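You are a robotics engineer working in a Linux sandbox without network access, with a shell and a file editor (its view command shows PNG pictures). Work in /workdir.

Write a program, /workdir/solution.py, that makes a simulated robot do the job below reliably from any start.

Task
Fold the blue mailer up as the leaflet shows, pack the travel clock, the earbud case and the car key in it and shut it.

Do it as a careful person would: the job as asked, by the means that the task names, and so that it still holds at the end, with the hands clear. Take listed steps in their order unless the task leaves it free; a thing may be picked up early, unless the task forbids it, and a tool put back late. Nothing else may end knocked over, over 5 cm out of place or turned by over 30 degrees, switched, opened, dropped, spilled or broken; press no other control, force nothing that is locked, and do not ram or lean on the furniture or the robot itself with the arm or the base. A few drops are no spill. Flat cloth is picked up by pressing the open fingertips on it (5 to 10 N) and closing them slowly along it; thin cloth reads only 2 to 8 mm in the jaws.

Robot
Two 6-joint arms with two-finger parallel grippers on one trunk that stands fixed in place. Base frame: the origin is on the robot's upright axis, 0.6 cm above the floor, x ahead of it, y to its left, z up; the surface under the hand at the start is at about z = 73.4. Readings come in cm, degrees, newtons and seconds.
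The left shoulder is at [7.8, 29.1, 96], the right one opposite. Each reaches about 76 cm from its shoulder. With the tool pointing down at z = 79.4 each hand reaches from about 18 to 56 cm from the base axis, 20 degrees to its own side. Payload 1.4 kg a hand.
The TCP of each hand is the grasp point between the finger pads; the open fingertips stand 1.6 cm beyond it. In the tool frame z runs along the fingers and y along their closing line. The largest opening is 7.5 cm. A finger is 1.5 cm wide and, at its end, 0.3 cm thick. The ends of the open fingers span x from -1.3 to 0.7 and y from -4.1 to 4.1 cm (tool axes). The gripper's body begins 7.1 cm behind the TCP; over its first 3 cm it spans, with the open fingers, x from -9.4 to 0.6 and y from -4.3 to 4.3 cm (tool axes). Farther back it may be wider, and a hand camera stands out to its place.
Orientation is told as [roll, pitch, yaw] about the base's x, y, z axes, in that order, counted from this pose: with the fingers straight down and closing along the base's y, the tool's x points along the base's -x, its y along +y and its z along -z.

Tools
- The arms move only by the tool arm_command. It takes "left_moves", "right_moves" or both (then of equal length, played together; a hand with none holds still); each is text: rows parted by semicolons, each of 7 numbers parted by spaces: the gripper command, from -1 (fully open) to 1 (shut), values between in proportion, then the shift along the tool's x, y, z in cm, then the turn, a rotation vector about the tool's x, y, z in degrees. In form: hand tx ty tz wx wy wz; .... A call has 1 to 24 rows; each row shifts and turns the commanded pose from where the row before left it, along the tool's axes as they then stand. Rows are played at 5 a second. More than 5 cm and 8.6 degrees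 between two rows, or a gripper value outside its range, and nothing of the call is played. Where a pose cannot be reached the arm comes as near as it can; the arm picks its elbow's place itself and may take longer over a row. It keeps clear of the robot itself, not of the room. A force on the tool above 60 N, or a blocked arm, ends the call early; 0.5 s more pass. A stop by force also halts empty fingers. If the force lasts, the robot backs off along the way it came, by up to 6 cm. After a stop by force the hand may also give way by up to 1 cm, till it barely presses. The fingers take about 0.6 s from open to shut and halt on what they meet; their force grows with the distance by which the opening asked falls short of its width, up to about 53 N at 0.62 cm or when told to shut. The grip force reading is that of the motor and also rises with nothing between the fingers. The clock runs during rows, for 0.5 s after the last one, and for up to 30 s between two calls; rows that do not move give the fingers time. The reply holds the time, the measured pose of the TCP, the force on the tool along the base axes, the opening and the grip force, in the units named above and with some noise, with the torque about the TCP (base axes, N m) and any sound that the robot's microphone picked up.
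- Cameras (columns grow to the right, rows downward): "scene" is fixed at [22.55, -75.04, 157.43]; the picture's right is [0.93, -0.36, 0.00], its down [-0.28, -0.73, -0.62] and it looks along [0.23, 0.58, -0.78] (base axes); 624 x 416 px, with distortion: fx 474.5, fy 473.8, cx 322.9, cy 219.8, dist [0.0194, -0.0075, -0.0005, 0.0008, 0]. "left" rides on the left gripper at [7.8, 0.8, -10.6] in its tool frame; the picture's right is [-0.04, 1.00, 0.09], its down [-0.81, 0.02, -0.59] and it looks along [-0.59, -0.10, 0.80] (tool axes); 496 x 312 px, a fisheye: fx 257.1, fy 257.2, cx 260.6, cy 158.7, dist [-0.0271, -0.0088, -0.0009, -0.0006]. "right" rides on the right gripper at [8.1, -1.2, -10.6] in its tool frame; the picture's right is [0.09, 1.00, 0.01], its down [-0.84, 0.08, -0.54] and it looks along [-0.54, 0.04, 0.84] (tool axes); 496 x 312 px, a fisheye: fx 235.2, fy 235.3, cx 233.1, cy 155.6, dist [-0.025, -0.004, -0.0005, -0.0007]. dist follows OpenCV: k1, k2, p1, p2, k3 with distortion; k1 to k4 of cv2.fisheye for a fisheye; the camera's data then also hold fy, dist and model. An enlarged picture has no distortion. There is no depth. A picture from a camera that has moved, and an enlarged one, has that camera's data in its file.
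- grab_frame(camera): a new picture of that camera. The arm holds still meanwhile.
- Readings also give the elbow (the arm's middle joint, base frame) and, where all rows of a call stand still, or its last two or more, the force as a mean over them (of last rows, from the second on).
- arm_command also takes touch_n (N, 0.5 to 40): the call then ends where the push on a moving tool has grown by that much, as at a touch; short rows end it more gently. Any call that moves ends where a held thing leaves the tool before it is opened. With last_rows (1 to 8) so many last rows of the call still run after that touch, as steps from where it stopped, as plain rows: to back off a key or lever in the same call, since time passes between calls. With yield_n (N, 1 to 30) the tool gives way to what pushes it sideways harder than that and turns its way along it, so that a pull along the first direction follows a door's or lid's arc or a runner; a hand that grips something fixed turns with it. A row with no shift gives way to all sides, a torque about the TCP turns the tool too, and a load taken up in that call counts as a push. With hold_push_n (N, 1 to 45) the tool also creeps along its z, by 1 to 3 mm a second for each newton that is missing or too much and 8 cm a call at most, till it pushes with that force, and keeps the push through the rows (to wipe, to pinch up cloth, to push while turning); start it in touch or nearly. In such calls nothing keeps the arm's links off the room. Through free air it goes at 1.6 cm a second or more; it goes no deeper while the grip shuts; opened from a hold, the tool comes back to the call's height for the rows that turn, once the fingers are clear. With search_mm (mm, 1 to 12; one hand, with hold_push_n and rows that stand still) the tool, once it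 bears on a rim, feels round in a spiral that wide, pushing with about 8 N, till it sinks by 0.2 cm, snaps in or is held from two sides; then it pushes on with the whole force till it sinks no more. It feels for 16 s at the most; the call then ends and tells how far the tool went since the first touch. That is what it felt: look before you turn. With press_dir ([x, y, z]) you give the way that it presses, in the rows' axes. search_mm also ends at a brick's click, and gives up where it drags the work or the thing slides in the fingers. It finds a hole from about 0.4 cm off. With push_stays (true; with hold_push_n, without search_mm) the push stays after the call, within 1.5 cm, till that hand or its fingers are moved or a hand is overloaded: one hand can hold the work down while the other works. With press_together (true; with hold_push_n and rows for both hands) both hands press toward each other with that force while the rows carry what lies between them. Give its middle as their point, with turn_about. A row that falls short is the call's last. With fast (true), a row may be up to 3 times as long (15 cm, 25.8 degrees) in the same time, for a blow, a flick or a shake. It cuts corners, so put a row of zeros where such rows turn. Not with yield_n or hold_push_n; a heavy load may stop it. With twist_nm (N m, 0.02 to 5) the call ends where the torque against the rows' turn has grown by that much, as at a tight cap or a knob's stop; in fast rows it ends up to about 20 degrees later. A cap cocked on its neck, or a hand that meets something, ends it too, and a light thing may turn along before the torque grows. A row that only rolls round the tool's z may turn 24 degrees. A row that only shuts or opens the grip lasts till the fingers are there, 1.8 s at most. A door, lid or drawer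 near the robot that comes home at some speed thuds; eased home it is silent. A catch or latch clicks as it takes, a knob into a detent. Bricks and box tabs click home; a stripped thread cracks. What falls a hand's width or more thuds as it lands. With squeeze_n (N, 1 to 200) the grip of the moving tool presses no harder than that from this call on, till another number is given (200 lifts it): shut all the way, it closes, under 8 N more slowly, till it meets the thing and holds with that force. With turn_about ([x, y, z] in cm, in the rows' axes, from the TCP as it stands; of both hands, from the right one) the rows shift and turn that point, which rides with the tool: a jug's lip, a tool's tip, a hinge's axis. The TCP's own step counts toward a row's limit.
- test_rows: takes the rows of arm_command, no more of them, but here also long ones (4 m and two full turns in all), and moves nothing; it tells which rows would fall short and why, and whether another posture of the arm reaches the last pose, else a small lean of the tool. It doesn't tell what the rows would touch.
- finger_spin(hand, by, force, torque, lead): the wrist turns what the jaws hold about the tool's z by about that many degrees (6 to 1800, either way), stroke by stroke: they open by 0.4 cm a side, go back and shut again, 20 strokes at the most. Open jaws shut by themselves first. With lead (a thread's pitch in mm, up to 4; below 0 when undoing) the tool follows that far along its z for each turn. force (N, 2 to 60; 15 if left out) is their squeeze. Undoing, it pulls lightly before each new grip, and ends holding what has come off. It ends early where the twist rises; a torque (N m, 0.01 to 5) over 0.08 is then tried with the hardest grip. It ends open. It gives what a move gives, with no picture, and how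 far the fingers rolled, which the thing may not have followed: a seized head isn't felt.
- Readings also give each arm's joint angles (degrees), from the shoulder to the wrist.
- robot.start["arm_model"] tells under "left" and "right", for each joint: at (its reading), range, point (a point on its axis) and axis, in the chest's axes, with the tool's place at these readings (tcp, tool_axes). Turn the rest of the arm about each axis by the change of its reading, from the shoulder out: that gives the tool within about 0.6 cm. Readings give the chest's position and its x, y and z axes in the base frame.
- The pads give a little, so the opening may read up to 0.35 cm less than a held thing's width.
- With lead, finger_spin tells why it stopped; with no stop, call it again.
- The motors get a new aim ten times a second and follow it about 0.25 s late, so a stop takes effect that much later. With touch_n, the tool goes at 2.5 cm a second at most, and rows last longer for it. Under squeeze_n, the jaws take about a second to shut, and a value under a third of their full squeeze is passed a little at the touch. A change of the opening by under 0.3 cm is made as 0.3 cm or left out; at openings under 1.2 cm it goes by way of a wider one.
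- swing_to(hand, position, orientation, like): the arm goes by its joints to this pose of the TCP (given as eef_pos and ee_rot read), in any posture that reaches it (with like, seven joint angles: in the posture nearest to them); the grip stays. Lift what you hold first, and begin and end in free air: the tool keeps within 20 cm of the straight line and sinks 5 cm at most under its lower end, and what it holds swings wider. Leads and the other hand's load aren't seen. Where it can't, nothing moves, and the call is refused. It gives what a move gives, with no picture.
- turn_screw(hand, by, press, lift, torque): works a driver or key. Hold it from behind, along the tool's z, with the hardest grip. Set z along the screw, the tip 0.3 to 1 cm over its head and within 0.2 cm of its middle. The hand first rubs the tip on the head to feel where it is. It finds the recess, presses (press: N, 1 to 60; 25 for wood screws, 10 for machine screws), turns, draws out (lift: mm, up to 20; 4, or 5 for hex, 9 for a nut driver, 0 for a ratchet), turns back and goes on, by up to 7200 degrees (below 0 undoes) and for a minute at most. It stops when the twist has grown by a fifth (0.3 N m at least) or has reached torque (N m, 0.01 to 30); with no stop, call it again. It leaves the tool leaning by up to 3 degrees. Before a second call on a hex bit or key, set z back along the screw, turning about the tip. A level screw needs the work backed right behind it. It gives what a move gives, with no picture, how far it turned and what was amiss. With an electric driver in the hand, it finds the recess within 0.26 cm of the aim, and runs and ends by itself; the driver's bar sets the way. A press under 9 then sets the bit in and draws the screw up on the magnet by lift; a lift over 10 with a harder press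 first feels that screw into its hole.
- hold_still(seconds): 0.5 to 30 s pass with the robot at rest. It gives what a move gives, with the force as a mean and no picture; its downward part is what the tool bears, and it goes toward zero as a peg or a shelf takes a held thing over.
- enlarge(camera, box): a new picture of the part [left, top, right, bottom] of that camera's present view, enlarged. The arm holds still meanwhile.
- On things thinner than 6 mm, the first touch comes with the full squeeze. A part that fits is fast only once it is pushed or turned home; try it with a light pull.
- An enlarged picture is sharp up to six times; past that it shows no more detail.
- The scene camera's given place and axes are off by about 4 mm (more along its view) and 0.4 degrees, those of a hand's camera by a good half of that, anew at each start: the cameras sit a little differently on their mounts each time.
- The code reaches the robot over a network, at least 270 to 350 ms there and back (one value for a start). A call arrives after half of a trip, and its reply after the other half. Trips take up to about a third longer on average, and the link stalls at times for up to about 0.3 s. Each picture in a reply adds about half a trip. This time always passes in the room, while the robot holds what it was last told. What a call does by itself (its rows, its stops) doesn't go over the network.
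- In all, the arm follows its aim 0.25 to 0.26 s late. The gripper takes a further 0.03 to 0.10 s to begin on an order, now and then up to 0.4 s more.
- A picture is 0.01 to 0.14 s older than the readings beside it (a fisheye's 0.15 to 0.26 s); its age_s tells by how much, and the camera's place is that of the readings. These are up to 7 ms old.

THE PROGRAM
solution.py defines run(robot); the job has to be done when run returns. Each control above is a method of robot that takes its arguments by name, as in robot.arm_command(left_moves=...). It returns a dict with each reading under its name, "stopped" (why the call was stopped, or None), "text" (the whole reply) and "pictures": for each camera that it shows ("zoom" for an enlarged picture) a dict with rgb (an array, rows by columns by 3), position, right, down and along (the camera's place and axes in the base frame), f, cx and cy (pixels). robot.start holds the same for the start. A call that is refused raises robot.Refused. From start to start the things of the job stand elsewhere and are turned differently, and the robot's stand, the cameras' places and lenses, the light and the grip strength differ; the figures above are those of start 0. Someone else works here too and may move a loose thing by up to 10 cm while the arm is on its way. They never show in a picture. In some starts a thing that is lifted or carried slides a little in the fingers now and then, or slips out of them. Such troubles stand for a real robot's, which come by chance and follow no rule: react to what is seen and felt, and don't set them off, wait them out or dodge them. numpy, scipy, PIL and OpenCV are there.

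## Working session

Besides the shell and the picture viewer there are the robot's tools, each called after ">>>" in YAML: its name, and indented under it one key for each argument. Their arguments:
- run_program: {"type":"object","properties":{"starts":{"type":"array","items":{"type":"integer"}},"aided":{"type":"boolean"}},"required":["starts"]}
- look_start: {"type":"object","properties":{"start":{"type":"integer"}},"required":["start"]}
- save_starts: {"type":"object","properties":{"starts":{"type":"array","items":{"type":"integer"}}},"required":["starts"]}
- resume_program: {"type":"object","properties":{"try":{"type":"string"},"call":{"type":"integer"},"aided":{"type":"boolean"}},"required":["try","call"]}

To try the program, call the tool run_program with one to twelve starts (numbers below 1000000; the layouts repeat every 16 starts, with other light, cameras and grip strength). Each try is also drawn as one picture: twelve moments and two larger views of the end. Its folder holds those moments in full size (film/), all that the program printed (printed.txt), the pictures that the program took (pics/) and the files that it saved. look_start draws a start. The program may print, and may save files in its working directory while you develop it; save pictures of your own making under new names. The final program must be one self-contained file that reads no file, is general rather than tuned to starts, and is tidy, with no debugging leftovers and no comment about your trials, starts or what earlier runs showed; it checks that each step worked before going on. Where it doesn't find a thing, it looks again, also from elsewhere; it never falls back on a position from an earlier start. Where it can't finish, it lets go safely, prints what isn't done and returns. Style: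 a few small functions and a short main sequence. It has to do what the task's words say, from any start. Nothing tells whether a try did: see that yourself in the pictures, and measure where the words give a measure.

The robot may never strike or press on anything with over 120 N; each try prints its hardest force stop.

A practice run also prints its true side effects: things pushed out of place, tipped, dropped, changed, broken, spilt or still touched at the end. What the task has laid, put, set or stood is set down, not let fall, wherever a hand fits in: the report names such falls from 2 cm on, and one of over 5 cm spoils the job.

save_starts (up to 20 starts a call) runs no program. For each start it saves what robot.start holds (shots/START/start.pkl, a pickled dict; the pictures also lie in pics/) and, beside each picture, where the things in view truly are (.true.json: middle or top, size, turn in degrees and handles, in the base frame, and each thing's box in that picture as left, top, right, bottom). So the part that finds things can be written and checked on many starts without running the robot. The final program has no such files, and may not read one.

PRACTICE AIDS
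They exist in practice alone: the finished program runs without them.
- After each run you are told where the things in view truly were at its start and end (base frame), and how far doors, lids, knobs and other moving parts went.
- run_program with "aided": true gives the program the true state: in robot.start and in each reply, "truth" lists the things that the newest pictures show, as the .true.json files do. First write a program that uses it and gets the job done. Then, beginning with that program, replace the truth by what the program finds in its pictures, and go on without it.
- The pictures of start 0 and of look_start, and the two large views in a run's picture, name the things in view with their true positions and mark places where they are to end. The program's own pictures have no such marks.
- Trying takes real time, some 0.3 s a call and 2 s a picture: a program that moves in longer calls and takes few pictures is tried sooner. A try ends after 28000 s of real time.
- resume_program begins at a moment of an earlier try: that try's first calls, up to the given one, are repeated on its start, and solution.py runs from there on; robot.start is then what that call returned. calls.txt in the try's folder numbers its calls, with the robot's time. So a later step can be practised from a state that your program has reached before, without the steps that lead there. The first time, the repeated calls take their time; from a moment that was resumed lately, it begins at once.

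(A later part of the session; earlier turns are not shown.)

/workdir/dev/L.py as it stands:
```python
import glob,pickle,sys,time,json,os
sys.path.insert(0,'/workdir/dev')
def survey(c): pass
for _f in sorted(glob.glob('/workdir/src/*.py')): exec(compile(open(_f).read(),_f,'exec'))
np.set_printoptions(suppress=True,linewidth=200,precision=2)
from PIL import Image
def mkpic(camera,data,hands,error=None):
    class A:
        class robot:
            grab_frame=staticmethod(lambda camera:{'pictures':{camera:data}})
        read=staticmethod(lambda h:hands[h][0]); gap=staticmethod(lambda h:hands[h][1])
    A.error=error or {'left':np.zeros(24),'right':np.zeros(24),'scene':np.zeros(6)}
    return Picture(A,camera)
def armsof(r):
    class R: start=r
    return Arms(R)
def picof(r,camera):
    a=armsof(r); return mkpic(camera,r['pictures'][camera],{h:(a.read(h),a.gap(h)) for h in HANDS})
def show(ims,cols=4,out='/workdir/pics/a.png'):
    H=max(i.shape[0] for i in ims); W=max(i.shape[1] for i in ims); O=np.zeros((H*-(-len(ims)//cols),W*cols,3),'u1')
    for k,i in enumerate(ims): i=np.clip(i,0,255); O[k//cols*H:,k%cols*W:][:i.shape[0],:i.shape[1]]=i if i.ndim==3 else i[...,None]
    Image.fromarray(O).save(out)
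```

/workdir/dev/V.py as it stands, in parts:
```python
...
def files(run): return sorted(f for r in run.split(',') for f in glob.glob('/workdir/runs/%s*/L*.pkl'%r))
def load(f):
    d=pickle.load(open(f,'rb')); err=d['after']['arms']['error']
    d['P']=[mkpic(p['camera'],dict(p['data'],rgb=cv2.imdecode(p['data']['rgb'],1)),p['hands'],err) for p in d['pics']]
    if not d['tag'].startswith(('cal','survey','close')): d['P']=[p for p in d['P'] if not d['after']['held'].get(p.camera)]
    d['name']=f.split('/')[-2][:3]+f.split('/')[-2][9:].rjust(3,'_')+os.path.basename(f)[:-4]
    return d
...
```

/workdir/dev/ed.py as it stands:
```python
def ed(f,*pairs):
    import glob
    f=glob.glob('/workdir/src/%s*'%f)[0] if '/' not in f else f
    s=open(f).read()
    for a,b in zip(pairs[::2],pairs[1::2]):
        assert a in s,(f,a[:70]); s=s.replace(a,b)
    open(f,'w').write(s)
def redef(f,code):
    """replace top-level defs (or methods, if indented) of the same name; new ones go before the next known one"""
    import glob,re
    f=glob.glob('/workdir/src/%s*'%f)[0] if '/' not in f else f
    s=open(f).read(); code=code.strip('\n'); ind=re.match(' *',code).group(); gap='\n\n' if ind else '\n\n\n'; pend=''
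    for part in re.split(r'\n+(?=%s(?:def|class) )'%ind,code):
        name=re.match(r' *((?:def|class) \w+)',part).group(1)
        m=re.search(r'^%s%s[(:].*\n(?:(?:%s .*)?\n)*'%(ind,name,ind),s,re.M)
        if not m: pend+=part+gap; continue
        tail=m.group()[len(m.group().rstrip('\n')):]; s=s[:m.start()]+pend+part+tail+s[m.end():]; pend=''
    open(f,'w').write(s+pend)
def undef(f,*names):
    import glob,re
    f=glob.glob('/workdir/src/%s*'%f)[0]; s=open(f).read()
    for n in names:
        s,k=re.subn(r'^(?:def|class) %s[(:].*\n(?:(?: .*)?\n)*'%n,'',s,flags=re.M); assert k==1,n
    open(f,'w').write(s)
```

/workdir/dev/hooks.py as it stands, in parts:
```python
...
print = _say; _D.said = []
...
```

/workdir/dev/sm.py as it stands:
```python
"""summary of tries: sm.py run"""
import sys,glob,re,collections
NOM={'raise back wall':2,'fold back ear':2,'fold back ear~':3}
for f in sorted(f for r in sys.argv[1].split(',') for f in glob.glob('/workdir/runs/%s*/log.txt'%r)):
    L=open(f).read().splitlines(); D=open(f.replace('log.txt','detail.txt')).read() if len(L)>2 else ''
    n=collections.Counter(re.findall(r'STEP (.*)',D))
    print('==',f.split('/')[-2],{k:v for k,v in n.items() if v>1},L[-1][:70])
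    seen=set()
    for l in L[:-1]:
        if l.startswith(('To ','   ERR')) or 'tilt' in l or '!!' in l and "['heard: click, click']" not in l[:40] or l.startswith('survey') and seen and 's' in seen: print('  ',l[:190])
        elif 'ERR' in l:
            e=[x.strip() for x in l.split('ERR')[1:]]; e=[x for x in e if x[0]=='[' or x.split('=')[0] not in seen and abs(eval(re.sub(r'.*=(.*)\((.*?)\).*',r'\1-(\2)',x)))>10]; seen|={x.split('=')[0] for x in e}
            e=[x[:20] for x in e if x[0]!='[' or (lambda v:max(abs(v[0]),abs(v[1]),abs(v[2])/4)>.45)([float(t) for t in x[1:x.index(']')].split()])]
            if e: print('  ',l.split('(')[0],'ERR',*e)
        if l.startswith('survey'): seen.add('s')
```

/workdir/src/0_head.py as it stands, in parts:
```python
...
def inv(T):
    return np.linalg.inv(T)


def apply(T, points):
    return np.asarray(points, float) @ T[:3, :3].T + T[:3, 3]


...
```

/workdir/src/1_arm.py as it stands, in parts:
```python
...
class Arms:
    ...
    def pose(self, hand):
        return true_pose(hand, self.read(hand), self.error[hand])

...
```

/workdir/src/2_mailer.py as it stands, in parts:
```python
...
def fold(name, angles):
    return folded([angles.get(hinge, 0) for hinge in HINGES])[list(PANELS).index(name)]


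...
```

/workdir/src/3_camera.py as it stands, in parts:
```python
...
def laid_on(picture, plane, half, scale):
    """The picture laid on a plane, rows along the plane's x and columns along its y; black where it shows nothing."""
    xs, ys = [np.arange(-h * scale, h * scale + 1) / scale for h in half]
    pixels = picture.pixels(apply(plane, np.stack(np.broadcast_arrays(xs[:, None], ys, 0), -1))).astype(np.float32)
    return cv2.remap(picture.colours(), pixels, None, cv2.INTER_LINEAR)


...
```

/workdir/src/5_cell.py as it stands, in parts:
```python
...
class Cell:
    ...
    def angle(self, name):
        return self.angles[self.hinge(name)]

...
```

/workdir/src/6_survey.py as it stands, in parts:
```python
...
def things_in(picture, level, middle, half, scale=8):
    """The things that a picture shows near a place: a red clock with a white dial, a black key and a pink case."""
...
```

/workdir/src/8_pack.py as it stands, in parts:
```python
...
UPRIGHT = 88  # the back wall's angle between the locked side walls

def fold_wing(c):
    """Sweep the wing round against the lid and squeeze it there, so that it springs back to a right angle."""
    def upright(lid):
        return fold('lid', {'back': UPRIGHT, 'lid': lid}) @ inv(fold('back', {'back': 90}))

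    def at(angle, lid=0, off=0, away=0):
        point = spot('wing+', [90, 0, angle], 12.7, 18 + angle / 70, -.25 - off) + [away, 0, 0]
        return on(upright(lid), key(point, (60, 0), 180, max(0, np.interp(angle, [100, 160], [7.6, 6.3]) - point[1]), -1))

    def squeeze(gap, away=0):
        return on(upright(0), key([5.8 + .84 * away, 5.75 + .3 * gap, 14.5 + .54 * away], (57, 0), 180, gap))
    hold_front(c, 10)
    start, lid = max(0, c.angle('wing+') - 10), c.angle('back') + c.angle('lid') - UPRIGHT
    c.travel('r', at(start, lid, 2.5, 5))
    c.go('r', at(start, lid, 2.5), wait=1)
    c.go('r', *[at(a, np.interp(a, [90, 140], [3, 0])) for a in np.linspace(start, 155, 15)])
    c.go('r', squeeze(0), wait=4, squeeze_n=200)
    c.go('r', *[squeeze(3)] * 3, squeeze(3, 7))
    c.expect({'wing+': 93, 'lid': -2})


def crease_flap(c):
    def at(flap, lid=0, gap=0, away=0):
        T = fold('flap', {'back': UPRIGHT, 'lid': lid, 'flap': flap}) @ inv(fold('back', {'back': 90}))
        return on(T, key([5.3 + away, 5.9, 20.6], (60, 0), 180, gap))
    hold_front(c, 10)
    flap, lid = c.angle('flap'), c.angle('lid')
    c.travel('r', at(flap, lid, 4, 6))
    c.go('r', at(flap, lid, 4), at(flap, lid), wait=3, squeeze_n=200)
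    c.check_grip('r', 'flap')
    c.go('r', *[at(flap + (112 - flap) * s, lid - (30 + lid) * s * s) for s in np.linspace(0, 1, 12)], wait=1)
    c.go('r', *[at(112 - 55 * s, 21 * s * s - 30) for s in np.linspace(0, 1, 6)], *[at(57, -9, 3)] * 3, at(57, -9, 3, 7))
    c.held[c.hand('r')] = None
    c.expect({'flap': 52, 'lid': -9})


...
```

```bash
cd /workdir/dev; python3 sm.py 097 | grep -v "held thing left" | cut -c1-170; cd ../runs; for s in 40 42 44 46 48 49 50 51 52 53 54 55; do grep -E "^(pack (car))" 097_start$s/log.txt | cut -c1-170 | tail -1; grep -E "^make room" 097_start$s/log.txt | cut -c1-170 | tail -1; done
```

```text
== 097_start40 {'slide blank into reach~': 3, 'pack earbud case~': 2, 'pack car key~': 3} The mailer is folded, packed and shut.
   To pack the car key: the car key is not in the jaws
      ERR car key [ -1.4 -25.3] 32
   survey #648 0.0 case(41 -4)  key(40 -17) lock(41 3)
   To pack the car key: the car key has moved
   shut lid~   #828  ERR w-=104(93)
== 097_start42 {'pack earbud case~': 2} The mailer is folded, packed and shut.
== 097_start44 {'move travel clock out ': 2, 'slide blank into reach': 4} The mailer is folded, packed and shut.
      ERR travel clock [-1.2  1.3] 0
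   To move the travel clock out of the way: the travel clock has moved
   raise back wall   #323  ERR w-=16(0) B=48(60) w+=20(0) flap=16(-8)
== 097_start46 {'slide blank into reach': 2} The mailer is folded, packed and shut.
   crease lids flap   #680  ERR w-=103(92)
== 097_start48 {'slide blank into reach': 3, 'pack earbud case': 2} The mailer is folded, packed and shut.
   raise back wall   #235  ERR w-=14(0) flap=19(-2) w+=13(0)
   To pack the earbud case: the earbud case lay too far out to take
== 097_start49 {'slide blank into reach~': 3} The mailer is folded, packed and shut.
      ERR earbud case [0.4 0.7] 0
      ERR earbud case [0.4 0.7] 0
== 097_start50 {'lift front wall~': 2, 'turn mailer to robot~': 2, 'fold lids wing~': 2} The mailer is folded, packed and shut.
      ERR car key [-0.7 -0. ] 0
      ERR car key [-0.7 -0. ] 0
== 097_start51 {'slide blank into reach': 2} The mailer is folded, packed and shut.
== 097_start52 {'slide blank into reach~': 4, 'pack car key~': 2} The mailer is folded, packed and shut.
   raise back wall~   #290  ERR flap=14(-4)
== 097_start53 {'slide blank into reach': 3, 'crease lids flap': 2} The mailer is folded, packed and shut.
   raise back wall   #256  ERR flap=12(-14)
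   fold lids wing   #667  ERR [ 0.5  0.2 -0. ]
   To crease the lid's flap: the flap is not in the jaws
   crease lids flap   #693  ERR [ 0.3  0.3 -2.1]
== 097_start54 {'slide blank into reach': 4} The mailer is folded, packed and shut.
   lock side wall~   #474  ERR be+=100(89)
== 097_start55 {'slide blank into reach': 4, 'pack car key': 3} The mailer is folded, packed and shut.
      ERR earbud case [0.2 0.5] -1
   raise back wall   #291  ERR B=48(60) lid=16(1)
      ERR travel clock [-0.2  0.5] 0
      ERR travel clock [-0.2  0.5] 0
      ERR earbud case [0.1 0.6] 0
      ERR earbud case [0.1 0.6] 0
   To pack the car key: the car key is not in the jaws
      ERR car key [ -2.3 -13.5] 3
   survey #662 0.0 case(40 -4)  key(41 -42) lock(40 3)
   To pack the car key: the car key has moved
pack car key~   #682 (41.3 -0.3 -90)  case[ 5.8 -0.4  1.3] y94 t0  key[ 0.5 -0.3  1. ] y89 t0 lock[-4.9  1.   1. ] y83 t0
make room by side wall   #706 (41.3 -0.5 -89) B=90 ERR w-=8(0) case[ 3.8 -0.3  1.3] y87 t0  key[-0.3  0.   1. ] y87 t0 lock[-4.9  1.6  1. ] y87 t0
pack car key~   #570 (40.0 -0.3 -91)  case[5.6 0.8 1.1] y96 t0  key[ 0.5 -0.2  1. ] y90 t0 lock[-4.5  0.1  1.1] y175 t0
make room by side wall   #594 (40.0 -0.5 -91)  case[4.2 1.3 1.1] y89 t0  key[ 0.1 -0.1  1. ] y89 t0 lock[-4.2  0.2  1.1] y178 t0
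pack car key   #643 (40.4 -0.3 -90)  case[5.5 0.8 1.2] y96 t0  key[0.3 0.8 1. ] y90 t0 lock[-5.   0.8  1.1] y83 t0
make room by side wall~   #667 (40.4 -0.3 -90)  case[4.9 1.3 1.2] y90 t0  key[0.8 1.1 1. ] y90 t0 lock[-3.6  1.2  1.1] y90 t0
pack car key   #580 (39.9 0.4 -89)  case[5.  0.4 1.1] y95 t0  key[ 0.3 -0.1  1. ] y89 t0 lock[-5.2  0.4  1. ] y173 t0
make room by side wall~   #604 (39.9 0.3 -90)  case[4.4 0.6 1.1] y89 t0  key[ 0.5 -0.1  1. ] y90 t0 lock[-3.8  0.4  1. ] y0 t0
pack car key   #572 (41.6 0.6 -90)  case[5.5 0.8 1.1] y99 t0  key[ 0.5 -0.4  1. ] y90 t0 lock[-4.7  0.4  1. ] y175 t0
make room by side wall~   #596 (41.6 0.4 -90)  case[4.6 0.9 1.1] y90 t0  key[ 0.6 -0.3  1. ] y90 t0 lock[-3.7  0.6  1. ] y180 t0
pack car key~   #574 (40.9 -0.3 -90)  case[ 5.6 -0.5  1.3] y93 t0  key[0.5 0.4 1. ] y90 t0 lock[-5.   0.7  1.1] y82 t0
make room by side wall   #598 (40.9 -0.3 -90)  case[ 4.  -0.5  1.3] y88 t0  key[0.  0.5 1. ] y88 t0 lock[-4.4  1.   1.1] y88 t0
pack car key~   #583 (40.1 0.1 -91)  case[5.1 0.3 1.1] y96 t0  key[0.4 0.3 1. ] y90 t0 lock[-4.7  0.4  1. ] y84 t0
make room by side wall   #607 (40.1 0.2 -91)  case[4.4 0.7 1.1] y80 t0  key[0.3 0.6 1. ] y89 t0 lock[-4.1  0.7  1. ] y89 t0
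pack car key   #601 (40.1 0.2 -90)  case[5.2 0.5 1.2] y96 t0  key[ 0.3 -0.2  1. ] y90 t0 lock[-4.8  0.3  1. ] y85 t0
make room by side wall~   #625 (40.1 0.1 -91)  case[4.2 0.6 1.2] y90 t0  key[ 0.2 -0.1  1. ] y90 t0 lock[-4.1  0.3  1. ] y90 t0
pack car key~   #635 (40.5 -0.4 -91)  case[5.4 0.5 1.2] y96 t0  key[0.4 0.2 1. ] y90 t0 lock[-4.7  0.3  1. ] y85 t0
make room by side wall   #659 (40.5 -0.5 -90)  case[4.1 0.7 1.2] y90 t0  key[0.1 0.4 1. ] y90 t0 lock[-4.2  0.5  1. ] y90 t0
pack car key   #581 (40.6 0.0 -89)  case[5.5 0.5 1.2] y97 t0  key[ 0.3 -0.2  1. ] y88 t0 lock[-4.8  0.4  1. ] y175 t0
make room by side wall~   #605 (40.6 -0.2 -89)  case[4.5 0.9 1.2] y89 t0  key[ 0.4 -0.   1. ] y89 t0 lock[-3.9  0.7  1. ] y179 t0
pack car key   #615 (40.0 0.7 -89)  case[ 5.3 -0.1  1.3] y95 t0  key[0.3 0.3 1. ] y90 t0 lock[-4.8  0.6  1.2] y174 t0
make room by side wall~   #639 (40.0 0.7 -90)  case[ 4.2 -0.   1.3] y90 t0  key[0.3 0.3 1. ] y91 t0 lock[-3.9  0.7  1.2] y1 t0
pack car key   #696 (39.9 0.2 -90)  case[5.9 0.2 1.3] y95 t0  key[ 0.6 -0.3  1. ] y89 t0 lock[-5.3  0.5  1.1] y84 t0
make room by side wall~   #720 (39.9 0.2 -90)  case[5.2 0.5 1.3] y90 t0  key[ 1.  -0.1  1. ] y90 t0 lock[-3.6  0.8  1.1] y90 t0
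```

View /workdir/runs/097_start55/film.png

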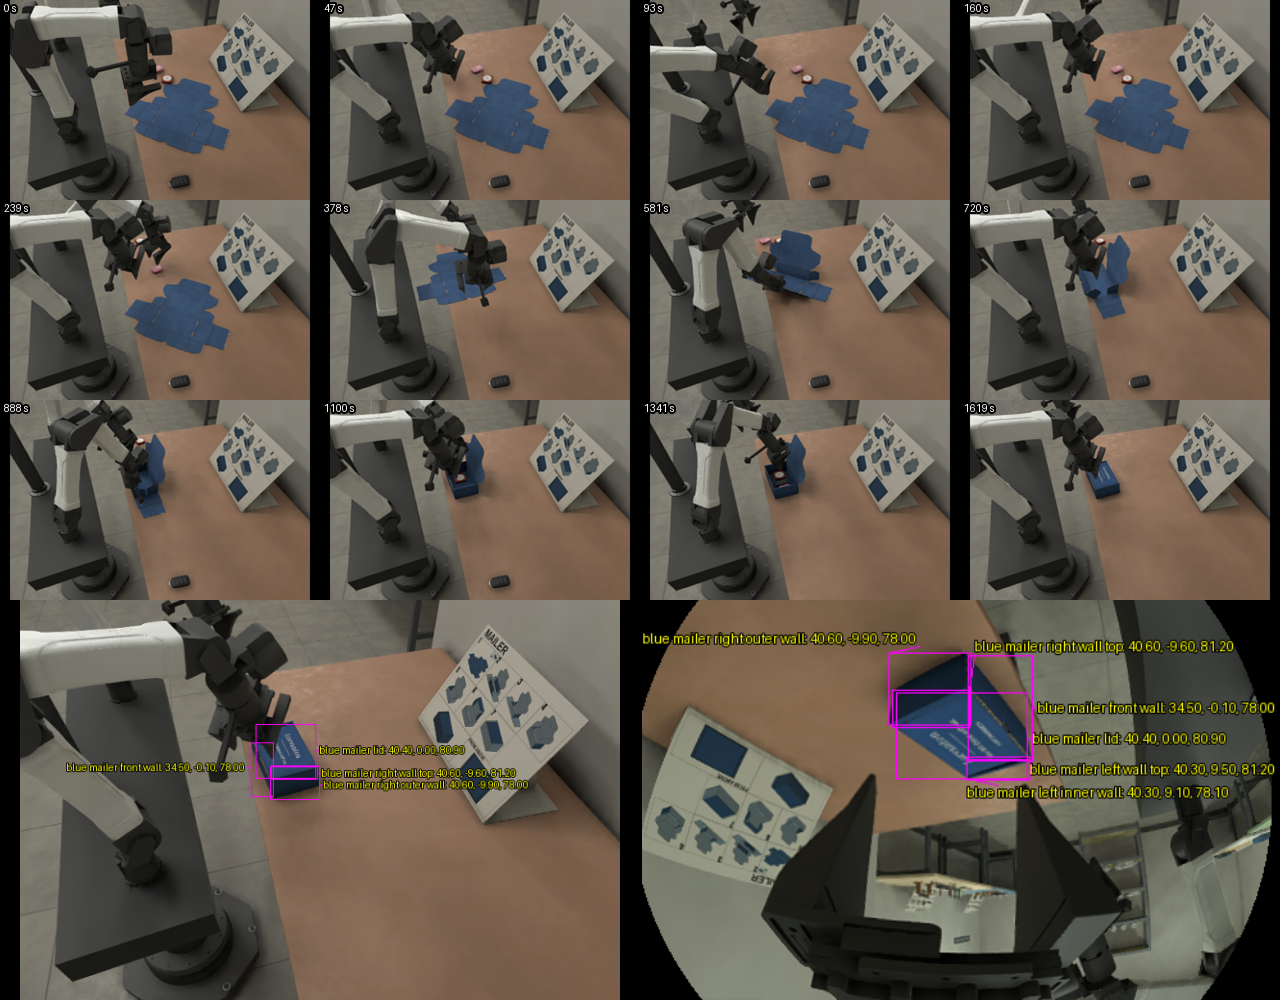

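```bash
cd /workdir/runs; grep -B3 -A3 "car key is not in" 097_start40/log.txt | cut -c1-200; grep -B3 -A3 "car key is not in" 097_start55/log.txt | cut -c1-200; grep -A12 "STEP pack car" 097_start40/detail.txt | head -14 | cut -c1-170; grep -A12 "STEP pack car" 097_start55/detail.txt | head -14| cut -c1-170; echo; grep -A8 "STEP crease lids" 097_start53/detail.txt | cut -c1-170;  grep -A8 "STEP crease lids" 096_start35/detail.txt | cut -c1-170; grep -E "wing|crease lid" 097_start53/log.txt 096_start35/log.txt 097_start50/log.txt| cut -c1-170
```

```text
pack earbud case~   #560 (41.2 -0.4 -89)  lock[-3.3  0.6  1. ] y91 t0
pack earbud case~   #580 (41.2 -0.3 -89)  case[ 3.7 -0.5  1.3] y90 t0 lock[-3.3  0.6  1. ] y91 t0
   !! #591 stopped in row 8 (right hand): the held thing left the tool; the commanded pose is now the measured  []
To pack the car key: the car key is not in the jaws
pack car key~   #602 (41.3 -0.3 -89)  case[ 5.6 -0.4  1.3] y95 t0 lock[-4.9  1.   1. ] y83 t0
   ERR car key [ -1.4 -25.3] 32
survey #648 0.0 case(41 -4)  key(40 -17) lock(41 3)
   ERR earbud case [0.1 0.6] 0
pack earbud case   #594 (39.9 0.1 -90)  case[ 4.  -0.1  1.3] y89 t0 lock[-3.2  0.2  1.1] y89 t0
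   !! #605 stopped in row 6 (right hand): the held thing left the tool; the commanded pose is now the measured  ['heard: thud']
To pack the car key: the car key is not in the jaws
pack car key   #616 (39.9 0.2 -90)  case[5.9 0.2 1.3] y95 t0 lock[-4.9  0.5  1.1] y85 t0
   ERR car key [ -2.3 -13.5] 3
survey #662 0.0 case(40 -4)  key(41 -42) lock(40 3)
STEP pack car key~
#582 pack right tip [-0.3 -0.1  1.1] lag [-0.1  0.1  0.2  0.1  0.1  0. ] F [-0.8, 0.2, 0.7] gap 0.0 
#583 pack right tip [-0.3 -0.2  9.6] lag [-0.2  0.1 -0.4 -0.   0.2  0.2] F [-0.2, 0.0, -0.9] gap 3.57 
#586 pick_up right tip [-40.9  -5.4   4.2] lag [-0.1  0.  -0.   0.2 -0.   0.2] F [-0.9, -0.3, -0.3] gap 7.49 
#587 pick_up right tip [-41.4  -3.7   0.6] lag [-0.1  0.2  0.1  0.2  0.2  0.3] F [-1.1, 0.9, 1.2] gap 7.49 
#589 pick_up right tip [-41.5  -3.6   0.7] lag [ 0.   0.2  0.1  0.1 -0.   0.3] F [0.4, 0.4, 0.7] gap 3.53 
#590 pick_up right tip [-41.5  -3.6   9.5] lag [-0.1  0.1 -0.1  0.2  0.1  0.2] F [-0.4, -0.5, -1.5] gap 3.53 
#593 let_go right tip [-0.2 -3.3 18. ] lag [ 0.1  0.1 -0.2  0.1  0.4  0.2] F [0.9, 0.6, -0.3] gap 0.0 
LOOK   #602 (41.3 -0.3 -89)  case[ 5.6 -0.4  1.3] y95 t0 lock[-4.9  1.   1. ] y83 t0
STEP pack car key~
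#604 pack right tip [-0.4 -0.1  0.9] lag [-0.1 -0.  -0.  -0.2  0.3 -0. ] F [-0.4, -1.4, 1.6] gap 0.0 
#605 pack right tip [-0.3  0.1  9.6] lag [ 0.1  0.1 -0.4 -0.1 -0.1 -0.1] F [-0.1, -0.4, -0.9] gap 3.5 
#649 let_go left tip [ 46.6 -13.8  25.1] lag [-0.   0.2 -0.2  0.1 -0.   0.2] F [1.1, 0.1, -0.7] gap 7.45 
#650 let_go right tip [-44.8 -14.4  25.4] lag [ 0.2 -0.  -0.1  0.1  0.1 -0.1] F [-0.5, 1.4, -1.0] gap 7.49 
STEP pack car key
#596 pack right tip [0.4 0.  1. ] lag [ 0.  -0.   0.1 -0.   0.1  0.2] F [0.4, -0.4, 1.0] gap 0.0 
#597 pack right tip [0.5 0.1 9.8] lag [ 0.1 -0.1 -0.2 -0.3 -0.  -0.1] F [0.2, 0.6, -1.1] gap 3.58 
#600 pick_up right tip [55.6 -3.7  4.3] lag [-0.3  0.   0.2  0.2  0.2  0.2] F [-1.5, 0.6, 0.6] gap 7.49 
#601 pick_up right tip [55.8 -1.9  0.7] lag [-0.2  0.2  0.1  0.3  0.1  0.3] F [-1.2, 0.0, 1.4] gap 7.49 
#603 pick_up right tip [55.9 -1.7  0.7] lag [-0.1  0.1  0.1  0.1 -0.   0.2] F [0.8, -0.2, 2.4] gap 3.52 
#604 pick_up right tip [56.  -1.8  9.7] lag [-0.1 -0.   0.1  0.3  0.1  0.1] F [0.5, 0.3, -1.7] gap 3.52 
#607 let_go right tip [-0.1 -3.4 17.7] lag [-0.1  0.1 -0.3 -0.1  0.3  0.4] F [0.4, -0.3, -1.7] gap 0.0 
LOOK   #616 (39.9 0.2 -90)  case[5.9 0.2 1.3] y95 t0 lock[-4.9  0.5  1.1] y85 t0
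STEP pack car key
#618 pack right tip [0.  0.4 1. ] lag [ 0.4  0.4  0.1 -0.  -0.1 -0.1] F [0.3, -0.2, 1.3] gap 0.0 
#619 pack right tip [0.  0.4 9.8] lag [ 0.4  0.4 -0.2 -0.2 -0.  -0.2] F [0.8, 0.2, -1.0] gap 3.3 
#663 let_go right tip [ 46.4 -12.4  24.9] lag [-0.   0.1 -0.2  0.1  0.1 -0.4] F [0.1, 0.8, -2.0] gap 7.46 
#664 let_go left tip [-46.6 -13.7  24.4] lag [-0.   0.2 -0.1  0.1 -0.2 -0.4] F [-0.5, -0.4, -0.9] gap 7.49 

STEP crease lids flap
#668 hold_front left tip [-4.8 -6.7  2.9] lag [ 1.3 -1.7  1.4 -5.1 -3.1 -1. ] F [-0.2, 0.6, 15.8] gap 0.22 
#671 crease_flap r tip [ 5.4  9.  20.2] lag [ 0.  -0.1 -0.1 -0.4 -0.1 -0.1] F [-2.4, 0.7, 0.4] gap 0.0 
LOOK   #679 (40.9 0.3 -88) B=90 lid=2 ERR [-0.1  0.4 -0.1]
STEP crease lids flap
#680 hold_front left tip [-4.6 -6.2  2.9] lag [ 1.3 -1.8  1.4 -5.2 -2.9 -0.8] F [-0.6, -0.3, 15.5] gap 0.22 
#683 crease_flap r tip [ 5.3  6.7 20.5] lag [ 0.1  0.  -0.1 -0.2  0.4  0.1] F [1.8, -0.4, 0.2] gap 0.22 
#684 crease_flap r tip [ 4.9  8.8 17.8] lag [-0.5  0.3  1.2  1.6 -0.4  1.7] F [-13.9, -1.6, 17.9] gap 0.3 
#685 crease_flap r tip [12.3  6.4 19.3] lag [ 0.1 -0.  -0.2 -0.1  0.4 -0.7] F [1.0, 0.3, -0.7] gap 3.02 
LOOK   #693 (41.8 0.4 -88) lid=-2 ERR [ 0.3  0.3 -2.1]
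STEP shut lid
#694 let_go left tip [-8.8 -6.7  8.9] lag [ 0.   0.1 -0.2  0.4  0.3  0.5] F [0.0, -0.5, -1.2] gap 2.73 
LOOK   #703 (41.7 0.1 -86) flap=50 ERR w-=100(93)
STEP crease lids flap
#700 hold_front left tip [-4.4 -6.   2.7] lag [ 0.7 -1.5  0.9 -4.3 -1.1 -0.8] F [-0.9, 1.3, 14.9] gap 0.22 
#703 crease_flap r tip [ 5.4  9.  20.2] lag [-0.  -0.1 -0.1 -0.5 -0.1 -0.1] F [-0.7, -0.6, -0.7] gap 0.0 
LOOK   #711 (39.9 -0.1 -89) lid=2
STEP crease lids flap
#712 hold_front left tip [-4.6 -5.7  2.7] lag [ 0.8 -1.5  0.9 -4.2 -1.  -0.3] F [-0.8, 0.8, 15.1] gap 0.22 
#715 crease_flap r tip [ 5.3  7.6 20.5] lag [ 0.   0.  -0.  -0.1  0.5 -0.3] F [-0.7, -0.7, 0.1] gap 0.22 
#716 crease_flap r tip [ 5.   8.8 17.6] lag [-0.6  0.2  1.1  1.3 -0.1  1.9] F [-9.2, -1.0, 12.4] gap 0.26 
#717 crease_flap r tip [12.4  6.5 19.5] lag [ 0.2 -0.1 -0.   0.2  0.3 -0.6] F [-1.1, -0.4, -0.9] gap 3.0 
LOOK   #725 (40.7 0.1 -88) lid=-2 ERR [-0.2  0.3  0.2]
STEP shut lid
#726 let_go left tip [-8.8 -5.8  8.7] lag [ 0.1  0.1 -0.3  0.2  0.1  0.4] F [0.0, -0.6, -1.0] gap 2.7 
LOOK   #735 (40.7 -0.1 -88) flap=50
097_start53/log.txt:fold lids wing~   #616 (40.6 -0.2 -89) 
097_start53/log.txt:fold lids wing~   #631 (40.7 -0.2 -89) lid=-2 w-=93
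097_start53/log.txt:fold lids wing   #641 (40.7 -0.2 -89) 
097_start53/log.txt:fold lids wing   #652 (41.0 0.0 -89) 
097_start53/log.txt:fold lids wing   #667 (41.4 0.0 -89) w+=93 ERR [ 0.5  0.2 -0. ]
097_start53/log.txt:crease lids flap   #679 (40.9 0.3 -88) B=90 lid=2 ERR [-0.1  0.4 -0.1]
097_start53/log.txt:crease lids flap   #693 (41.8 0.4 -88) lid=-2 ERR [ 0.3  0.3 -2.1]
096_start35/log.txt:fold lids wing~   #648 (39.8 -0.6 -90)  ERR [ 0.  -0.3  0.5] ERR F=100(90)
096_start35/log.txt:fold lids wing~   #663 (40.0 -0.6 -90) lid=-2 ERR [ 0.3 -0.2  0.5]
096_start35/log.txt:fold lids wing   #673 (40.0 -0.5 -90) flap=-14 w-=92 ERR [ 0.3 -0.2  0.4]
096_start35/log.txt:fold lids wing   #684 (40.0 -0.1 -90)  ERR [0.1 0.3 0.1]
096_start35/log.txt:fold lids wing   #699 (40.0 -0.1 -91) w+=93 ERR [ 0.2  0.3 -0. ]
096_start35/log.txt:crease lids flap   #711 (39.9 -0.1 -89) lid=2
096_start35/log.txt:crease lids flap   #725 (40.7 0.1 -88) lid=-2 ERR [-0.2  0.3  0.2]
097_start50/log.txt:fold lids wing   #618 (40.3 0.5 -92) B=90 ERR [ 0.1  0.3 -0.3]
097_start50/log.txt:fold lids wing   #633 (40.3 0.5 -91) lid=-3 w+=93 ERR [0.1 0.3 0.1]
097_start50/log.txt:fold lids wing~   #643 (40.3 0.2 -91) flap=-8
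097_start50/log.txt:fold lids wing~   #654 (40.6 0.2 -91) 
097_start50/log.txt:fold lids wing~   #669 (40.1 -0.8 -93) lid=2 w-=31 ERR w+=100(92)
097_start50/log.txt:fold lids wing~   #684 (40.1 -0.5 -92) lid=-2 w-=93
097_start50/log.txt:crease lids flap~   #698 (41.1 -0.5 -93) 
```

```bash
cd /workdir/dev; cat > t3.py <<'E'
from V import *
for r in sorted(glob.glob('/workdir/runs/09[67]_*')):
    r=os.path.basename(r); F=files(r); k=[i for i,f in enumerate(F) if 'crease_lids' in f]
    if not k: continue
    d=pickle.load(open(F[k[0]-1],'rb')); a=d['after']['angles']; t=d['truth']; T=dict(a,**t['angles'])
    p=lambda box,A: apply(inv(t['box'])@box@fold('flap',A),[0,26.5,0])[1]
    print(r,d['n'],'est',[round(a[n]) for n in ('back','lid','flap')],'true',[round(T[n]) for n in ('back','lid','flap')],'v est %.1f used %.1f true %.1f'%(p(d['after']['box'],a),p(d['after']['box'],dict(a,back=88)),p(t['box'],T)))
E
python3 t3.py; grep -A14 "STEP fold lids wing~" ../runs/097_start50/detail.txt | cut -c1-150 | head -40
```

```text
096_start32 691 est [90, -4, -4] true [89, -2, -4] v est 7.2 used 7.9 true 6.9
096_start33 673 est [90, -2, -9] true [89, -2, -9] v est 7.1 used 7.9 true 7.0
096_start34 703 est [88, 0, -9] true [89, -2, -9] v est 7.3 used 7.2 true 7.2
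096_start35 699 est [93, -8, -10] true [89, -2, -10] v est 7.4 used 9.1 true 7.1
096_start37 738 est [89, -2, -10] true [89, -2, -10] v est 7.4 used 7.8 true 7.1
096_start38 719 est [84, 4, -10] true [89, -2, -10] v est 7.4 used 6.1 true 7.3
096_start39 802 est [90, -3, -10] true [89, -2, -10] v est 7.4 used 7.9 true 7.1
096_start41 698 est [90, -4, -10] true [89, -2, -10] v est 7.3 used 8.0 true 7.1
096_start43 712 est [89, -3, -7] true [89, -4, -7] v est 7.4 used 7.7 true 7.4
096_start45 708 est [88, -2, -6] true [89, -2, -6] v est 7.0 used 7.2 true 7.0
096_start47 814 est [88, -1, -7] true [89, -4, -7] v est 7.4 used 7.2 true 7.3
097_start40 769 est [88, 0, -8] true [89, -2, -8] v est 7.0 used 7.2 true 7.0
097_start42 656 est [88, -1, -6] true [89, -3, -6] v est 7.4 used 7.2 true 7.3
097_start44 729 est [88, 0, -8] true [89, -2, -8] v est 7.2 used 7.0 true 7.1
097_start46 666 est [89, -1, -10] true [89, -2, -10] v est 7.2 used 7.5 true 7.1
097_start48 659 est [88, -2, -4] true [89, -3, -4] v est 7.3 used 7.5 true 7.2
097_start49 661 est [91, -7, -2] true [89, -3, -2] v est 7.3 used 8.4 true 6.8
097_start50 684 est [89, -2, -8] true [89, -2, -8] v est 7.2 used 7.5 true 7.0
097_start51 687 est [89, -2, -8] true [89, -2, -8] v est 7.3 used 7.7 true 7.0
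097_start52 721 est [85, 4, -10] true [89, -3, -10] v est 7.3 used 6.3 true 7.4
097_start53 667 est [93, -7, -10] true [89, -2, -10] v est 7.6 used 9.4 true 7.1
097_start54 701 est [90, -3, -6] true [89, -2, -6] v est 7.1 used 7.6 true 7.0
097_start55 782 est [89, -4, -4] true [89, -3, -4] v est 7.4 used 7.8 true 7.1
STEP fold lids wing~
#634 let_go left tip [ 9.1 -6.1  9. ] lag [ 0.1  0.2 -0.   0.2 -0.3  0.5] F [1.0, 0.2, 0.3] gap 2.71 
LOOK   #643 (40.3 0.2 -91) flap=-8
#645 pinch l tip [-4.8 -5.5  3. ] lag [ 0.1  0.   0.   0.1 -0.2  0.4] F [-1.7, -1.5, 3.1] gap 0.22 
#646 hold_front l tip [-4.8 -5.7  3. ] lag [ 0.7  0.7  0.5  1.9 -1.6  0.8] F [1.7, 0.3, 5.1] gap 0.22 
#647 hold_front right tip [-5.1 -5.7  2.8] lag [ 1.3  1.5  1.1  4.5 -3.1  0.9] F [1.1, 0.8, 11.1] gap 0.22 
LOOK   #654 (40.6 0.2 -91) 
#655 hold_front right tip [-5.1 -6.1  2.8] lag [ 1.3  1.6  1.1  4.5 -3.   1. ] F [0.6, -1.0, 12.8] gap 0.22 
#658 fold_wing r tip [12.8  9.3 11.6] lag [ 0.   0.1 -0.3  0.3  0.3 -0.2] F [1.5, 0.3, -0.4] gap 0.0 
#659 fold_wing r tip [ 5.5  6.1 14.1] lag [ 0.4  0.3 -0.2  1.2 -1.2  0.7] F [-0.8, 1.8, 0.5] gap 2.42 
#660 fold_wing r tip [ 5.9  6.3 14.8] lag [ 0.1  0.1  0.3 -0.4  0.2  0.1] F [-0.9, -0.6, -0.7] gap 0.0 
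#661 fold_wing r tip [11.8  7.2 18. ] lag [-0.   0.1 -0.3  0.2  0.3  0.3] F [-0.7, 0.1, -0.8] gap 2.99 
LOOK   #669 (40.1 -0.8 -93) lid=2 w-=31 ERR w+=100(92)
STEP fold lids wing~
#670 hold_front right tip [-4.7 -5.9  2.8] lag [ 0.9  1.2  1.1  3.6 -1.4 -0.2] F [-0.4, -3.2, 18.3] gap 0.22 
#673 fold_wing r tip [13.5  6.9 12.3] lag [-0.1  0.1 -0.1  0.5  0.2  0.1] F [1.9, 0.5, -1.5] gap 0.73 
#674 fold_wing r tip [ 5.4  5.5 14.3] lag [-0.1  0.3 -0.   0.3  0.1 -0.1] F [-2.3, 1.4, 1.1] gap 2.46 
#675 fold_wing r tip [ 5.9  6.1 14.5] lag [-0.2  0.1 -0.   0.   0.3  0.2] F [-0.2, 0.3, 0.4] gap 0.77 
#676 fold_wing r tip [11.7  7.3 18.1] lag [-0.   0.  -0.1  0.3 -0.1  0.4] F [-0.8, 0.5, -0.6] gap 2.97 
LOOK   #684 (40.1 -0.5 -92) lid=-2 w-=93
STEP crease lids flap~
#685 hold_front right tip [-4.9 -5.9  2.8] lag [ 0.9  1.2  1.1  3.7 -1.4 -0. ] F [-1.3, -3.3, 17.0] gap 0.22 
#688 crease_flap r tip [ 5.4  7.6 20.5] lag [0.1 0.1 0.  0.3 0.  0. ] F [-2.3, 0.3, 1.2] gap 0.2 
#689 crease_flap r tip [ 5.1  8.8 17.6] lag [-0.5 -0.1  1.1 -1.4 -1.  -1.8] F [-6.4, 1.5, 9.9] gap 0.22 
#690 crease_flap r tip [12.5  6.5 19.5] lag [ 0.2  0.1  0.  -0.2  0.   0.6] F [-1.5, -0.5, 0.3] gap 3.01 
LOOK   #698 (41.1 -0.5 -93) 
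STEP shut lid~
#699 let_go right tip [-9.1 -6.2  8.8] lag [ 0.  -0.  -0.2 -0.1 -0.2 -0.4] F [0.2, 0.5, -1.0] gap 2.73 
```

```bash
cd /workdir/dev; python3 - <<'E'
from ed import *
ed('8_pack','''def fold_wing(c):''','''def lid_angle(c, far):
    """The lid's angle that, with the back wall upright, puts a point this far up the lid where it is seen."""
    return c.angle('lid') + (c.angle('back') - UPRIGHT) * (1 + 6.3 / far)


def fold_wing(c):''',"c.angle('back') + c.angle('lid') - UPRIGHT\n","lid_angle(c, 6)\n","flap, lid = c.angle('flap'), c.angle('lid')\n","flap, lid = c.angle('flap'), lid_angle(c, 14)\n")
E
cat ../src/0_head.py ../src/2_mailer.py; grep -B1 -A3 -E "lift front|turn mailer" ../runs/097_start50/log.txt | cut -c1-150
```

```text
"""Fold the blue mailer, pack the clock, the earbud case and the key in it, and shut it.

Lengths are in cm, angles in degrees, forces in N. Poses are 4 x 4 matrices. The mailer's frame has its origin in
the middle of its base, u along the front wall, v toward the lid and z up. The folding steps are written for a
left hand 'l' and a right hand 'r'; with Cell.mirrored set they are played as their mirror image.
"""
from collections import Counter, namedtuple
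from contextlib import suppress
from itertools import product

import cv2
import numpy as np
from scipy.ndimage import map_coordinates
from scipy.optimize import least_squares
from scipy.spatial import cKDTree
from scipy.spatial.transform import Rotation


class Stuck(Exception):
    """A step did not go as planned."""


# ---------------------------------------------------------------- geometry

MIRROR_X = np.diag([-1., 1, 1, 1])
MIRROR_Y = np.diag([1., -1, 1, 1])


def cs(angle):
    return np.array([np.cos(np.radians(angle)), np.sin(np.radians(angle))])


def unit(v):
    return np.asarray(v, float) / (np.linalg.norm(v, axis=-1, keepdims=True) + 1e-12)


def pose(place=(0, 0, 0), turn=(0, 0, 0)):
    T = np.eye(4)
    T[:3, :3], T[:3, 3] = cv2.Rodrigues(np.radians(np.asarray(turn, float)))[0], place
    return T


def about(point, turn):
    T = pose(point, turn)
    T[:3, 3] -= T[:3, :3] @ point
    return T


def looking(eye, target):
    """A frame at the eye with its z toward the target and its y level."""
    ray = unit(np.subtract(target, eye))
    T = pose(eye)
    T[:3, 1], T[:3, 2] = unit(np.cross([0, 0, 1], ray)), ray
    T[:3, 0] = np.cross(T[:3, 1], ray)
    return T


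def inv(T):
    return np.linalg.inv(T)


def apply(T, points):
    return np.asarray(points, float) @ T[:3, :3].T + T[:3, 3]


def yaw_of(T):
    return np.degrees(np.arctan2(T[1, 0], T[0, 0]))


def numbers(T):
    """The shift and the rotation vector of a pose."""
    return np.concatenate([T[:3, 3], Rotation.from_matrix(T[:3, :3]).as_rotvec(degrees=True)])


def change(A, B):
    """The shift and the turn that lead from A to B, in the outer axes."""
    return np.concatenate([B[:3, 3] - A[:3, 3], numbers(B @ inv(A))[3:]])


def changed(A, by):
    return pose(by[:3]) @ about(A[:3, 3], by[3:]) @ A


def distance(A, B):
    """How far and by what angle two poses are apart."""
    return np.linalg.norm(change(A, B).reshape(2, 3), axis=1)


# ---------------------------------------------------------------- the mailer's model

Panel = namedtuple('Panel', 'parent pivot axis corners')


def cut_blank():
    """The panels of the flat blank. The names of the paired ones end in + or -, after the sign of their u."""
    def both(half):
        return np.array(half + [(-u, v) for u, v in half[::-1]])

    panels = {'base': Panel(None, (0, 0), (0, 0), both([(9.83, -5.9), (9.83, 5.9)])),
              'front': Panel('base', (0, -5.9), (-1, 0), both([(9.48, -12.19), (9.48, -5.9)])),
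              'back': Panel('base', (0, 5.9), (1, 0), both([(9.48, 5.9), (9.48, 12.21)])),
              'lid': Panel('back', (0, 12.21), (1, 0), both([(8.72, 12.21), (8.72, 23.67)])),
              'flap': Panel('lid', (0, 23.67), (1, 0), both([(8.26, 23.67), (8.26, 27.3), (7.97, 28.35), (7.1, 29.18), (6.05, 29.43)]))}
    ear = np.array([(9.48, 6.24), (14.6, 6.24), (15.03, 6.66), (15.03, 10.44), (12.5, 11.84), (9.48, 12)])
    wing = [(8.69, 12.54), (9.6, 12.67), (10.6, 13.08), (11.7, 13.95), (13, 15.45), (14.14, 17.38), (14.14, 21.15), (8.69, 23.03)]
    for sign, s in (('+', 1), ('-', -1)):
        for name, parent, corners in (
                ('front ear', 'front', ear[::-1] * [1, -1]), ('back ear', 'back', ear), ('wing', 'lid', wing),
                ('outer', 'base', [(9.83, -6.06), (16.12, -6.06), (16.12, 6.06), (9.83, 6.06)]),
                ('top', 'outer' + sign, [(16.12, -5.66), (16.82, -5.63), (16.82, 5.63), (16.12, 5.66)]),
                ('inner', 'top' + sign, [(16.82, -5.63), (22.96, -5.32), (22.96, 5.32), (16.82, 5.63)])):
            panels[name + sign] = Panel(parent, (s * corners[0][0], 0), (0, -s), (np.array(corners) * [s, 1])[::s])
    return panels


def rim_of(corners, spacing):
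    """Points along a polygon, each with its outward normal."""
    points, normals = [], []
    for a, b in zip(corners, np.roll(corners, -1, 0)):
        count = max(1, round(np.linalg.norm(b - a) / spacing))
        points += [[*(a + (b - a) * (i + .5) / count), 0] for i in range(count)]
        normals += [unit([b[1] - a[1], a[0] - b[0], 0])] * count
    return np.array(points), np.array(normals)


def outside(corners, points):
    """How far points lie outside a convex polygon; negative within it."""
    normals = unit((np.roll(corners, -1, 0) - corners)[:, ::-1] * [1, -1])
    return (points[..., :2] @ normals.T - (corners * normals).sum(1)).max(-1)


def outline_of(panels):
    points, normals = map(np.vstack, zip(*[rim_of(p.corners, .4) for p in panels]))
    free = np.min([outside(p.corners, points + d * normals) for p in panels for d in (.2, .9)], 0) > .1
    return points[free], normals[free]


def fill_of(corners):
    grid = np.array(list(product(range(-23, 24), range(-12, 30), [0])))
    return np.vstack([grid[outside(corners, grid) < -.3], rim_of(corners, 1)[0]])


def turn_of(panel):
    """The parts of a hinge's turn that go with 1, with its angle's cosine and with its sine."""
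    none, quarter, half = [about([*panel.pivot, 0], np.array([*panel.axis, 0]) * angle) for angle in (0, 90, 180)]
    return np.dstack([none + half, none - half, 2 * quarter - none - half]) / 2


PANELS = cut_blank()
HINGES = list(PANELS)[1:]
TURNS = {name: turn_of(PANELS[name]) for name in HINGES}
OUTLINE, OUTWARD = outline_of(PANELS.values())
FILL = {name: fill_of(p.corners) for name, p in PANELS.items()}


def folded(angles):
    """Where the angles of the hinges, in their order, take the panels."""
    frames = {'base': np.eye(4)}
    for name, angle in zip(HINGES, np.radians(angles)):
        frames[name] = frames[PANELS[name].parent] @ (TURNS[name] @ [1, np.cos(angle), np.sin(angle)])
    return np.array(list(frames.values()))


def fold(name, angles):
    return folded([angles.get(hinge, 0) for hinge in HINGES])[list(PANELS).index(name)]


def spot(name, angles, *point):
    """A point of the flat blank after folding; angles lists those of the hinges from the base out to its panel."""
    chain = [name]
    while len(chain) < len(angles):
        chain.insert(0, PANELS[chain[0]].parent)
    return apply(fold(name, dict(zip(chain, angles))), point)


slide blank into reach~   #189 (37.9 1.9 -176) 
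lift front wall~   #207 (37.9 1.9 -176) F=10
lift front wall~   #225 (37.8 2.1 -176) F=42
lift lids flap~   #242 (37.8 1.6 -176) flap=26
raise back wall~   #252 (38.4 1.1 174) flap=32
raise back wall~   #264 (38.3 1.1 174) B=59 flap=-4 ERR [ 0.   0.3 -0.3] ERR lid=10(1)
crease back wall~   #279 (38.4 0.8 174) B=86 be+=-40 be-=-40 lid=-14
turn mailer to robot~   #294 (39.7 -1.1 -118) B=82
turn mailer to robot~   #309 (40.3 -0.1 -92) be+=-37 be-=-37
fold back ear~   #320 (41.5 0.5 -92) F=87
fold back ear~   #332 (41.5 0.5 -92) be-=91
fold front ear~   #344 (41.5 0.5 -92) fe-=86
```

```bash
cd /workdir/runs; grep -B2 -E "(clock|case|key) is not in the jaws" */log.txt | cut -c1-210 | grep -v "^--"; ls -d */ | wc -l; grep -l "pack travel" */log.txt | wc -l; sed -n '600,608p' 096_start36/calls.txt | cut -c1-260
```

```text
075_start6/log.txt-move car key out of wa   #155 (27.6 -13.5 -83) 
075_start6/log.txt-   !! #164 stopped in row 8 (right hand): the held thing left the tool; the commanded pose is now the measured  []
075_start6/log.txt:To move the travel clock out of the way: the travel clock is not in the jaws
077_start2/log.txt-survey #135 0.0 case(32 -48)  key(48 14) lock(41 29)
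077_start2/log.txt-   ERR car key [ 1.  -6.9] -2
077_start2/log.txt:To move the car key out of the way: the car key is not in the jaws
084_start11/log.txt-move earbud case out o~   #156 (45.8 -11.2 137) 
084_start11/log.txt-   ERR car key [-7.4  3.5] 1
084_start11/log.txt:To move the car key out of the way: the car key is not in the jaws
084_start13/log.txt-turn mailer to robot   #579 (39.5 0.4 -91) 
084_start13/log.txt-   ERR earbud case [ 0.2 -6.6] 2
084_start13/log.txt:To pack the earbud case: the earbud case is not in the jaws
084_start2/log.txt-pack car key~   #550 (40.5 0.0 -91)  case[-3.6 -0.1  1.1] y90 t0  key[4.  0.7 1. ] y89 t0
084_start2/log.txt-   ERR travel clock [-4.2  5. ] 3
084_start2/log.txt:To pack the travel clock: the travel clock is not in the jaws
093_start22/log.txt-move car key out of wa   #157 (27.6 -13.8 -83) 
093_start22/log.txt-   ERR travel clock [8.7 2. ] -5
093_start22/log.txt:To move the travel clock out of the way: the travel clock is not in the jaws
093_start31/log.txt-   ERR travel clock [ 0.  -0.5] -1
093_start31/log.txt-   ERR travel clock [-2.6  7.4] 5
093_start31/log.txt:To pack the travel clock: the travel clock is not in the jaws
096_start34/log.txt-move car key out of wa~   #155 (40.9 -8.5 155) 
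096_start34/log.txt-   ERR travel clock [-5.8  7.5] 3
096_start34/log.txt:To move the travel clock out of the way: the travel clock is not in the jaws
096_start36/log.txt-   ERR earbud case [0.1 0.5] 0
096_start36/log.txt-   !! #606 stopped in row 5 (left hand): the held thing left the tool; the commanded pose is now the measured o []
096_start36/log.txt:To pack the earbud case: the earbud case is not in the jaws
096_start39/log.txt-pack earbud case   #602 (40.1 0.1 -89)  case[-3.5  0.2  1.3] y90 t0
096_start39/log.txt-   ERR car key [-7.8  3. ] 1
096_start39/log.txt:To pack the car key: the car key is not in the jaws
096_start47/log.txt-move car key out of wa   #177 (31.4 2.9 -88) 
096_start47/log.txt-   ERR travel clock [ 2.5 -6.9] -1
096_start47/log.txt:To move the travel clock out of the way: the travel clock is not in the jaws
097_start40/log.txt-pack earbud case~   #580 (41.2 -0.3 -89)  case[ 3.7 -0.5  1.3] y90 t0 lock[-3.3  0.6  1. ] y91 t0
097_start40/log.txt-   !! #591 stopped in row 8 (right hand): the held thing left the tool; the commanded pose is now the measured  []
097_start40/log.txt:To pack the car key: the car key is not in the jaws
097_start55/log.txt-pack earbud case   #594 (39.9 0.1 -90)  case[ 4.  -0.1  1.3] y89 t0 lock[-3.2  0.2  1.1] y89 t0
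097_start55/log.txt-   !! #605 stopped in row 6 (right hand): the held thing left the tool; the commanded pose is now the measured  ['heard: thud']
097_start55/log.txt:To pack the car key: the car key is not in the jaws
168
50
600 1136.9 s arm_command
601 1137.2 s grab_frame
602 1138.7 s arm_command
603 1141.2 s arm_command
604 1141.5 s grab_frame
605 1145.3 s arm_command
606 1147.2 s arm_command
607 1148.2 s arm_command
608 1150.3 s arm_command
```

```bash
cd /workdir/dev; cat > t4.py <<'E'
from V import *
ims=[]
for f in files('08,09'):
    if 'survey' not in f or int(os.path.basename(f)[1:4])<25: continue
    d=load(f); t=d['truth']; lev=d['after']['level']
    inbox={n:v for n,v in t['things'].items() if (np.abs(apply(inv(t['box']),v[0])[:2])<[9,6]).all()}
    res={n:[] for n in inbox}
    for i,p in enumerate(d['P']):
        for th in things_in(p,lev,(42,0),(30,66)):
            if th.name in inbox: res[th.name].append((i,round(float(np.linalg.norm(th.place-inbox[th.name][0][:2])),1)))
    print(d['name'],len(d['P']),res)
    if inbox and len(ims)<30: ims+=[laid_on(d['P'][i],pose([*t['box'][:2,3],lev+1.1]),(10,13),8)*1.3 for i in (0,1,2,3,10,11,12,13) if i<len(d['P'])]
show(ims,8)
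E
OMP_NUM_THREADS=1 python3 t4.py
```

```text
084_10L035_survey 21 {}
084_10L038_survey 21 {}
084_10L041_survey 21 {}
084_10L044_survey 21 {}
084_10L047_survey 21 {}
084_10L050_survey 21 {}
084_10L053_survey 21 {}
084__6L037_survey 21 {}
084__6L040_survey 21 {}
084__6L043_survey 21 {}
084__6L046_survey 21 {}
084__6L049_survey 21 {}
084__6L052_survey 21 {}
084__6L055_survey 21 {}
084__6L058_survey 21 {}
084__9L038_survey 21 {}
093_31L053_survey 21 {'earbud case': [(0, 0.1), (2, 0.4), (10, 0.1), (12, 0.4), (13, 0.6), (14, 0.6), (15, 0.7), (16, 0.8), (20, 0.4)], 'car key': [(0, 0.4), (2, 0.5), (3, 0.8), (4, 0.8), (5, 0.7), (6, 1.1), (10, 0.2), (12, 0.1)]}
096_39L043_survey 21 {'earbud case': [(0, 0.2), (1, 0.1), (2, 0.4), (3, 0.4), (4, 0.6), (5, 1.0), (6, 1.0), (10, 0.2), (11, 0.5), (12, 0.7), (13, 0.9), (14, 0.8), (15, 1.0), (16, 1.1), (20, 0.4)]}
097_40L045_survey 21 {'earbud case': [(0, 0.2), (1, 0.3), (2, 0.5), (3, 1.1), (4, 0.3), (5, 0.6), (10, 0.2), (12, 0.5), (13, 1.1)], 'travel clock': [(0, 0.2), (1, 0.2), (2, 0.3), (3, 0.7), (11, 0.5), (12, 0.6), (13, 0.8)]}
097_55L046_survey 21 {'earbud case': [(0, 0.2), (2, 0.4), (3, 0.7), (4, 0.2), (5, 0.2), (6, 0.6), (10, 0.3), (12, 0.5), (13, 0.8)], 'travel clock': [(2, 0.4), (12, 0.7), (13, 1.0)]}
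```

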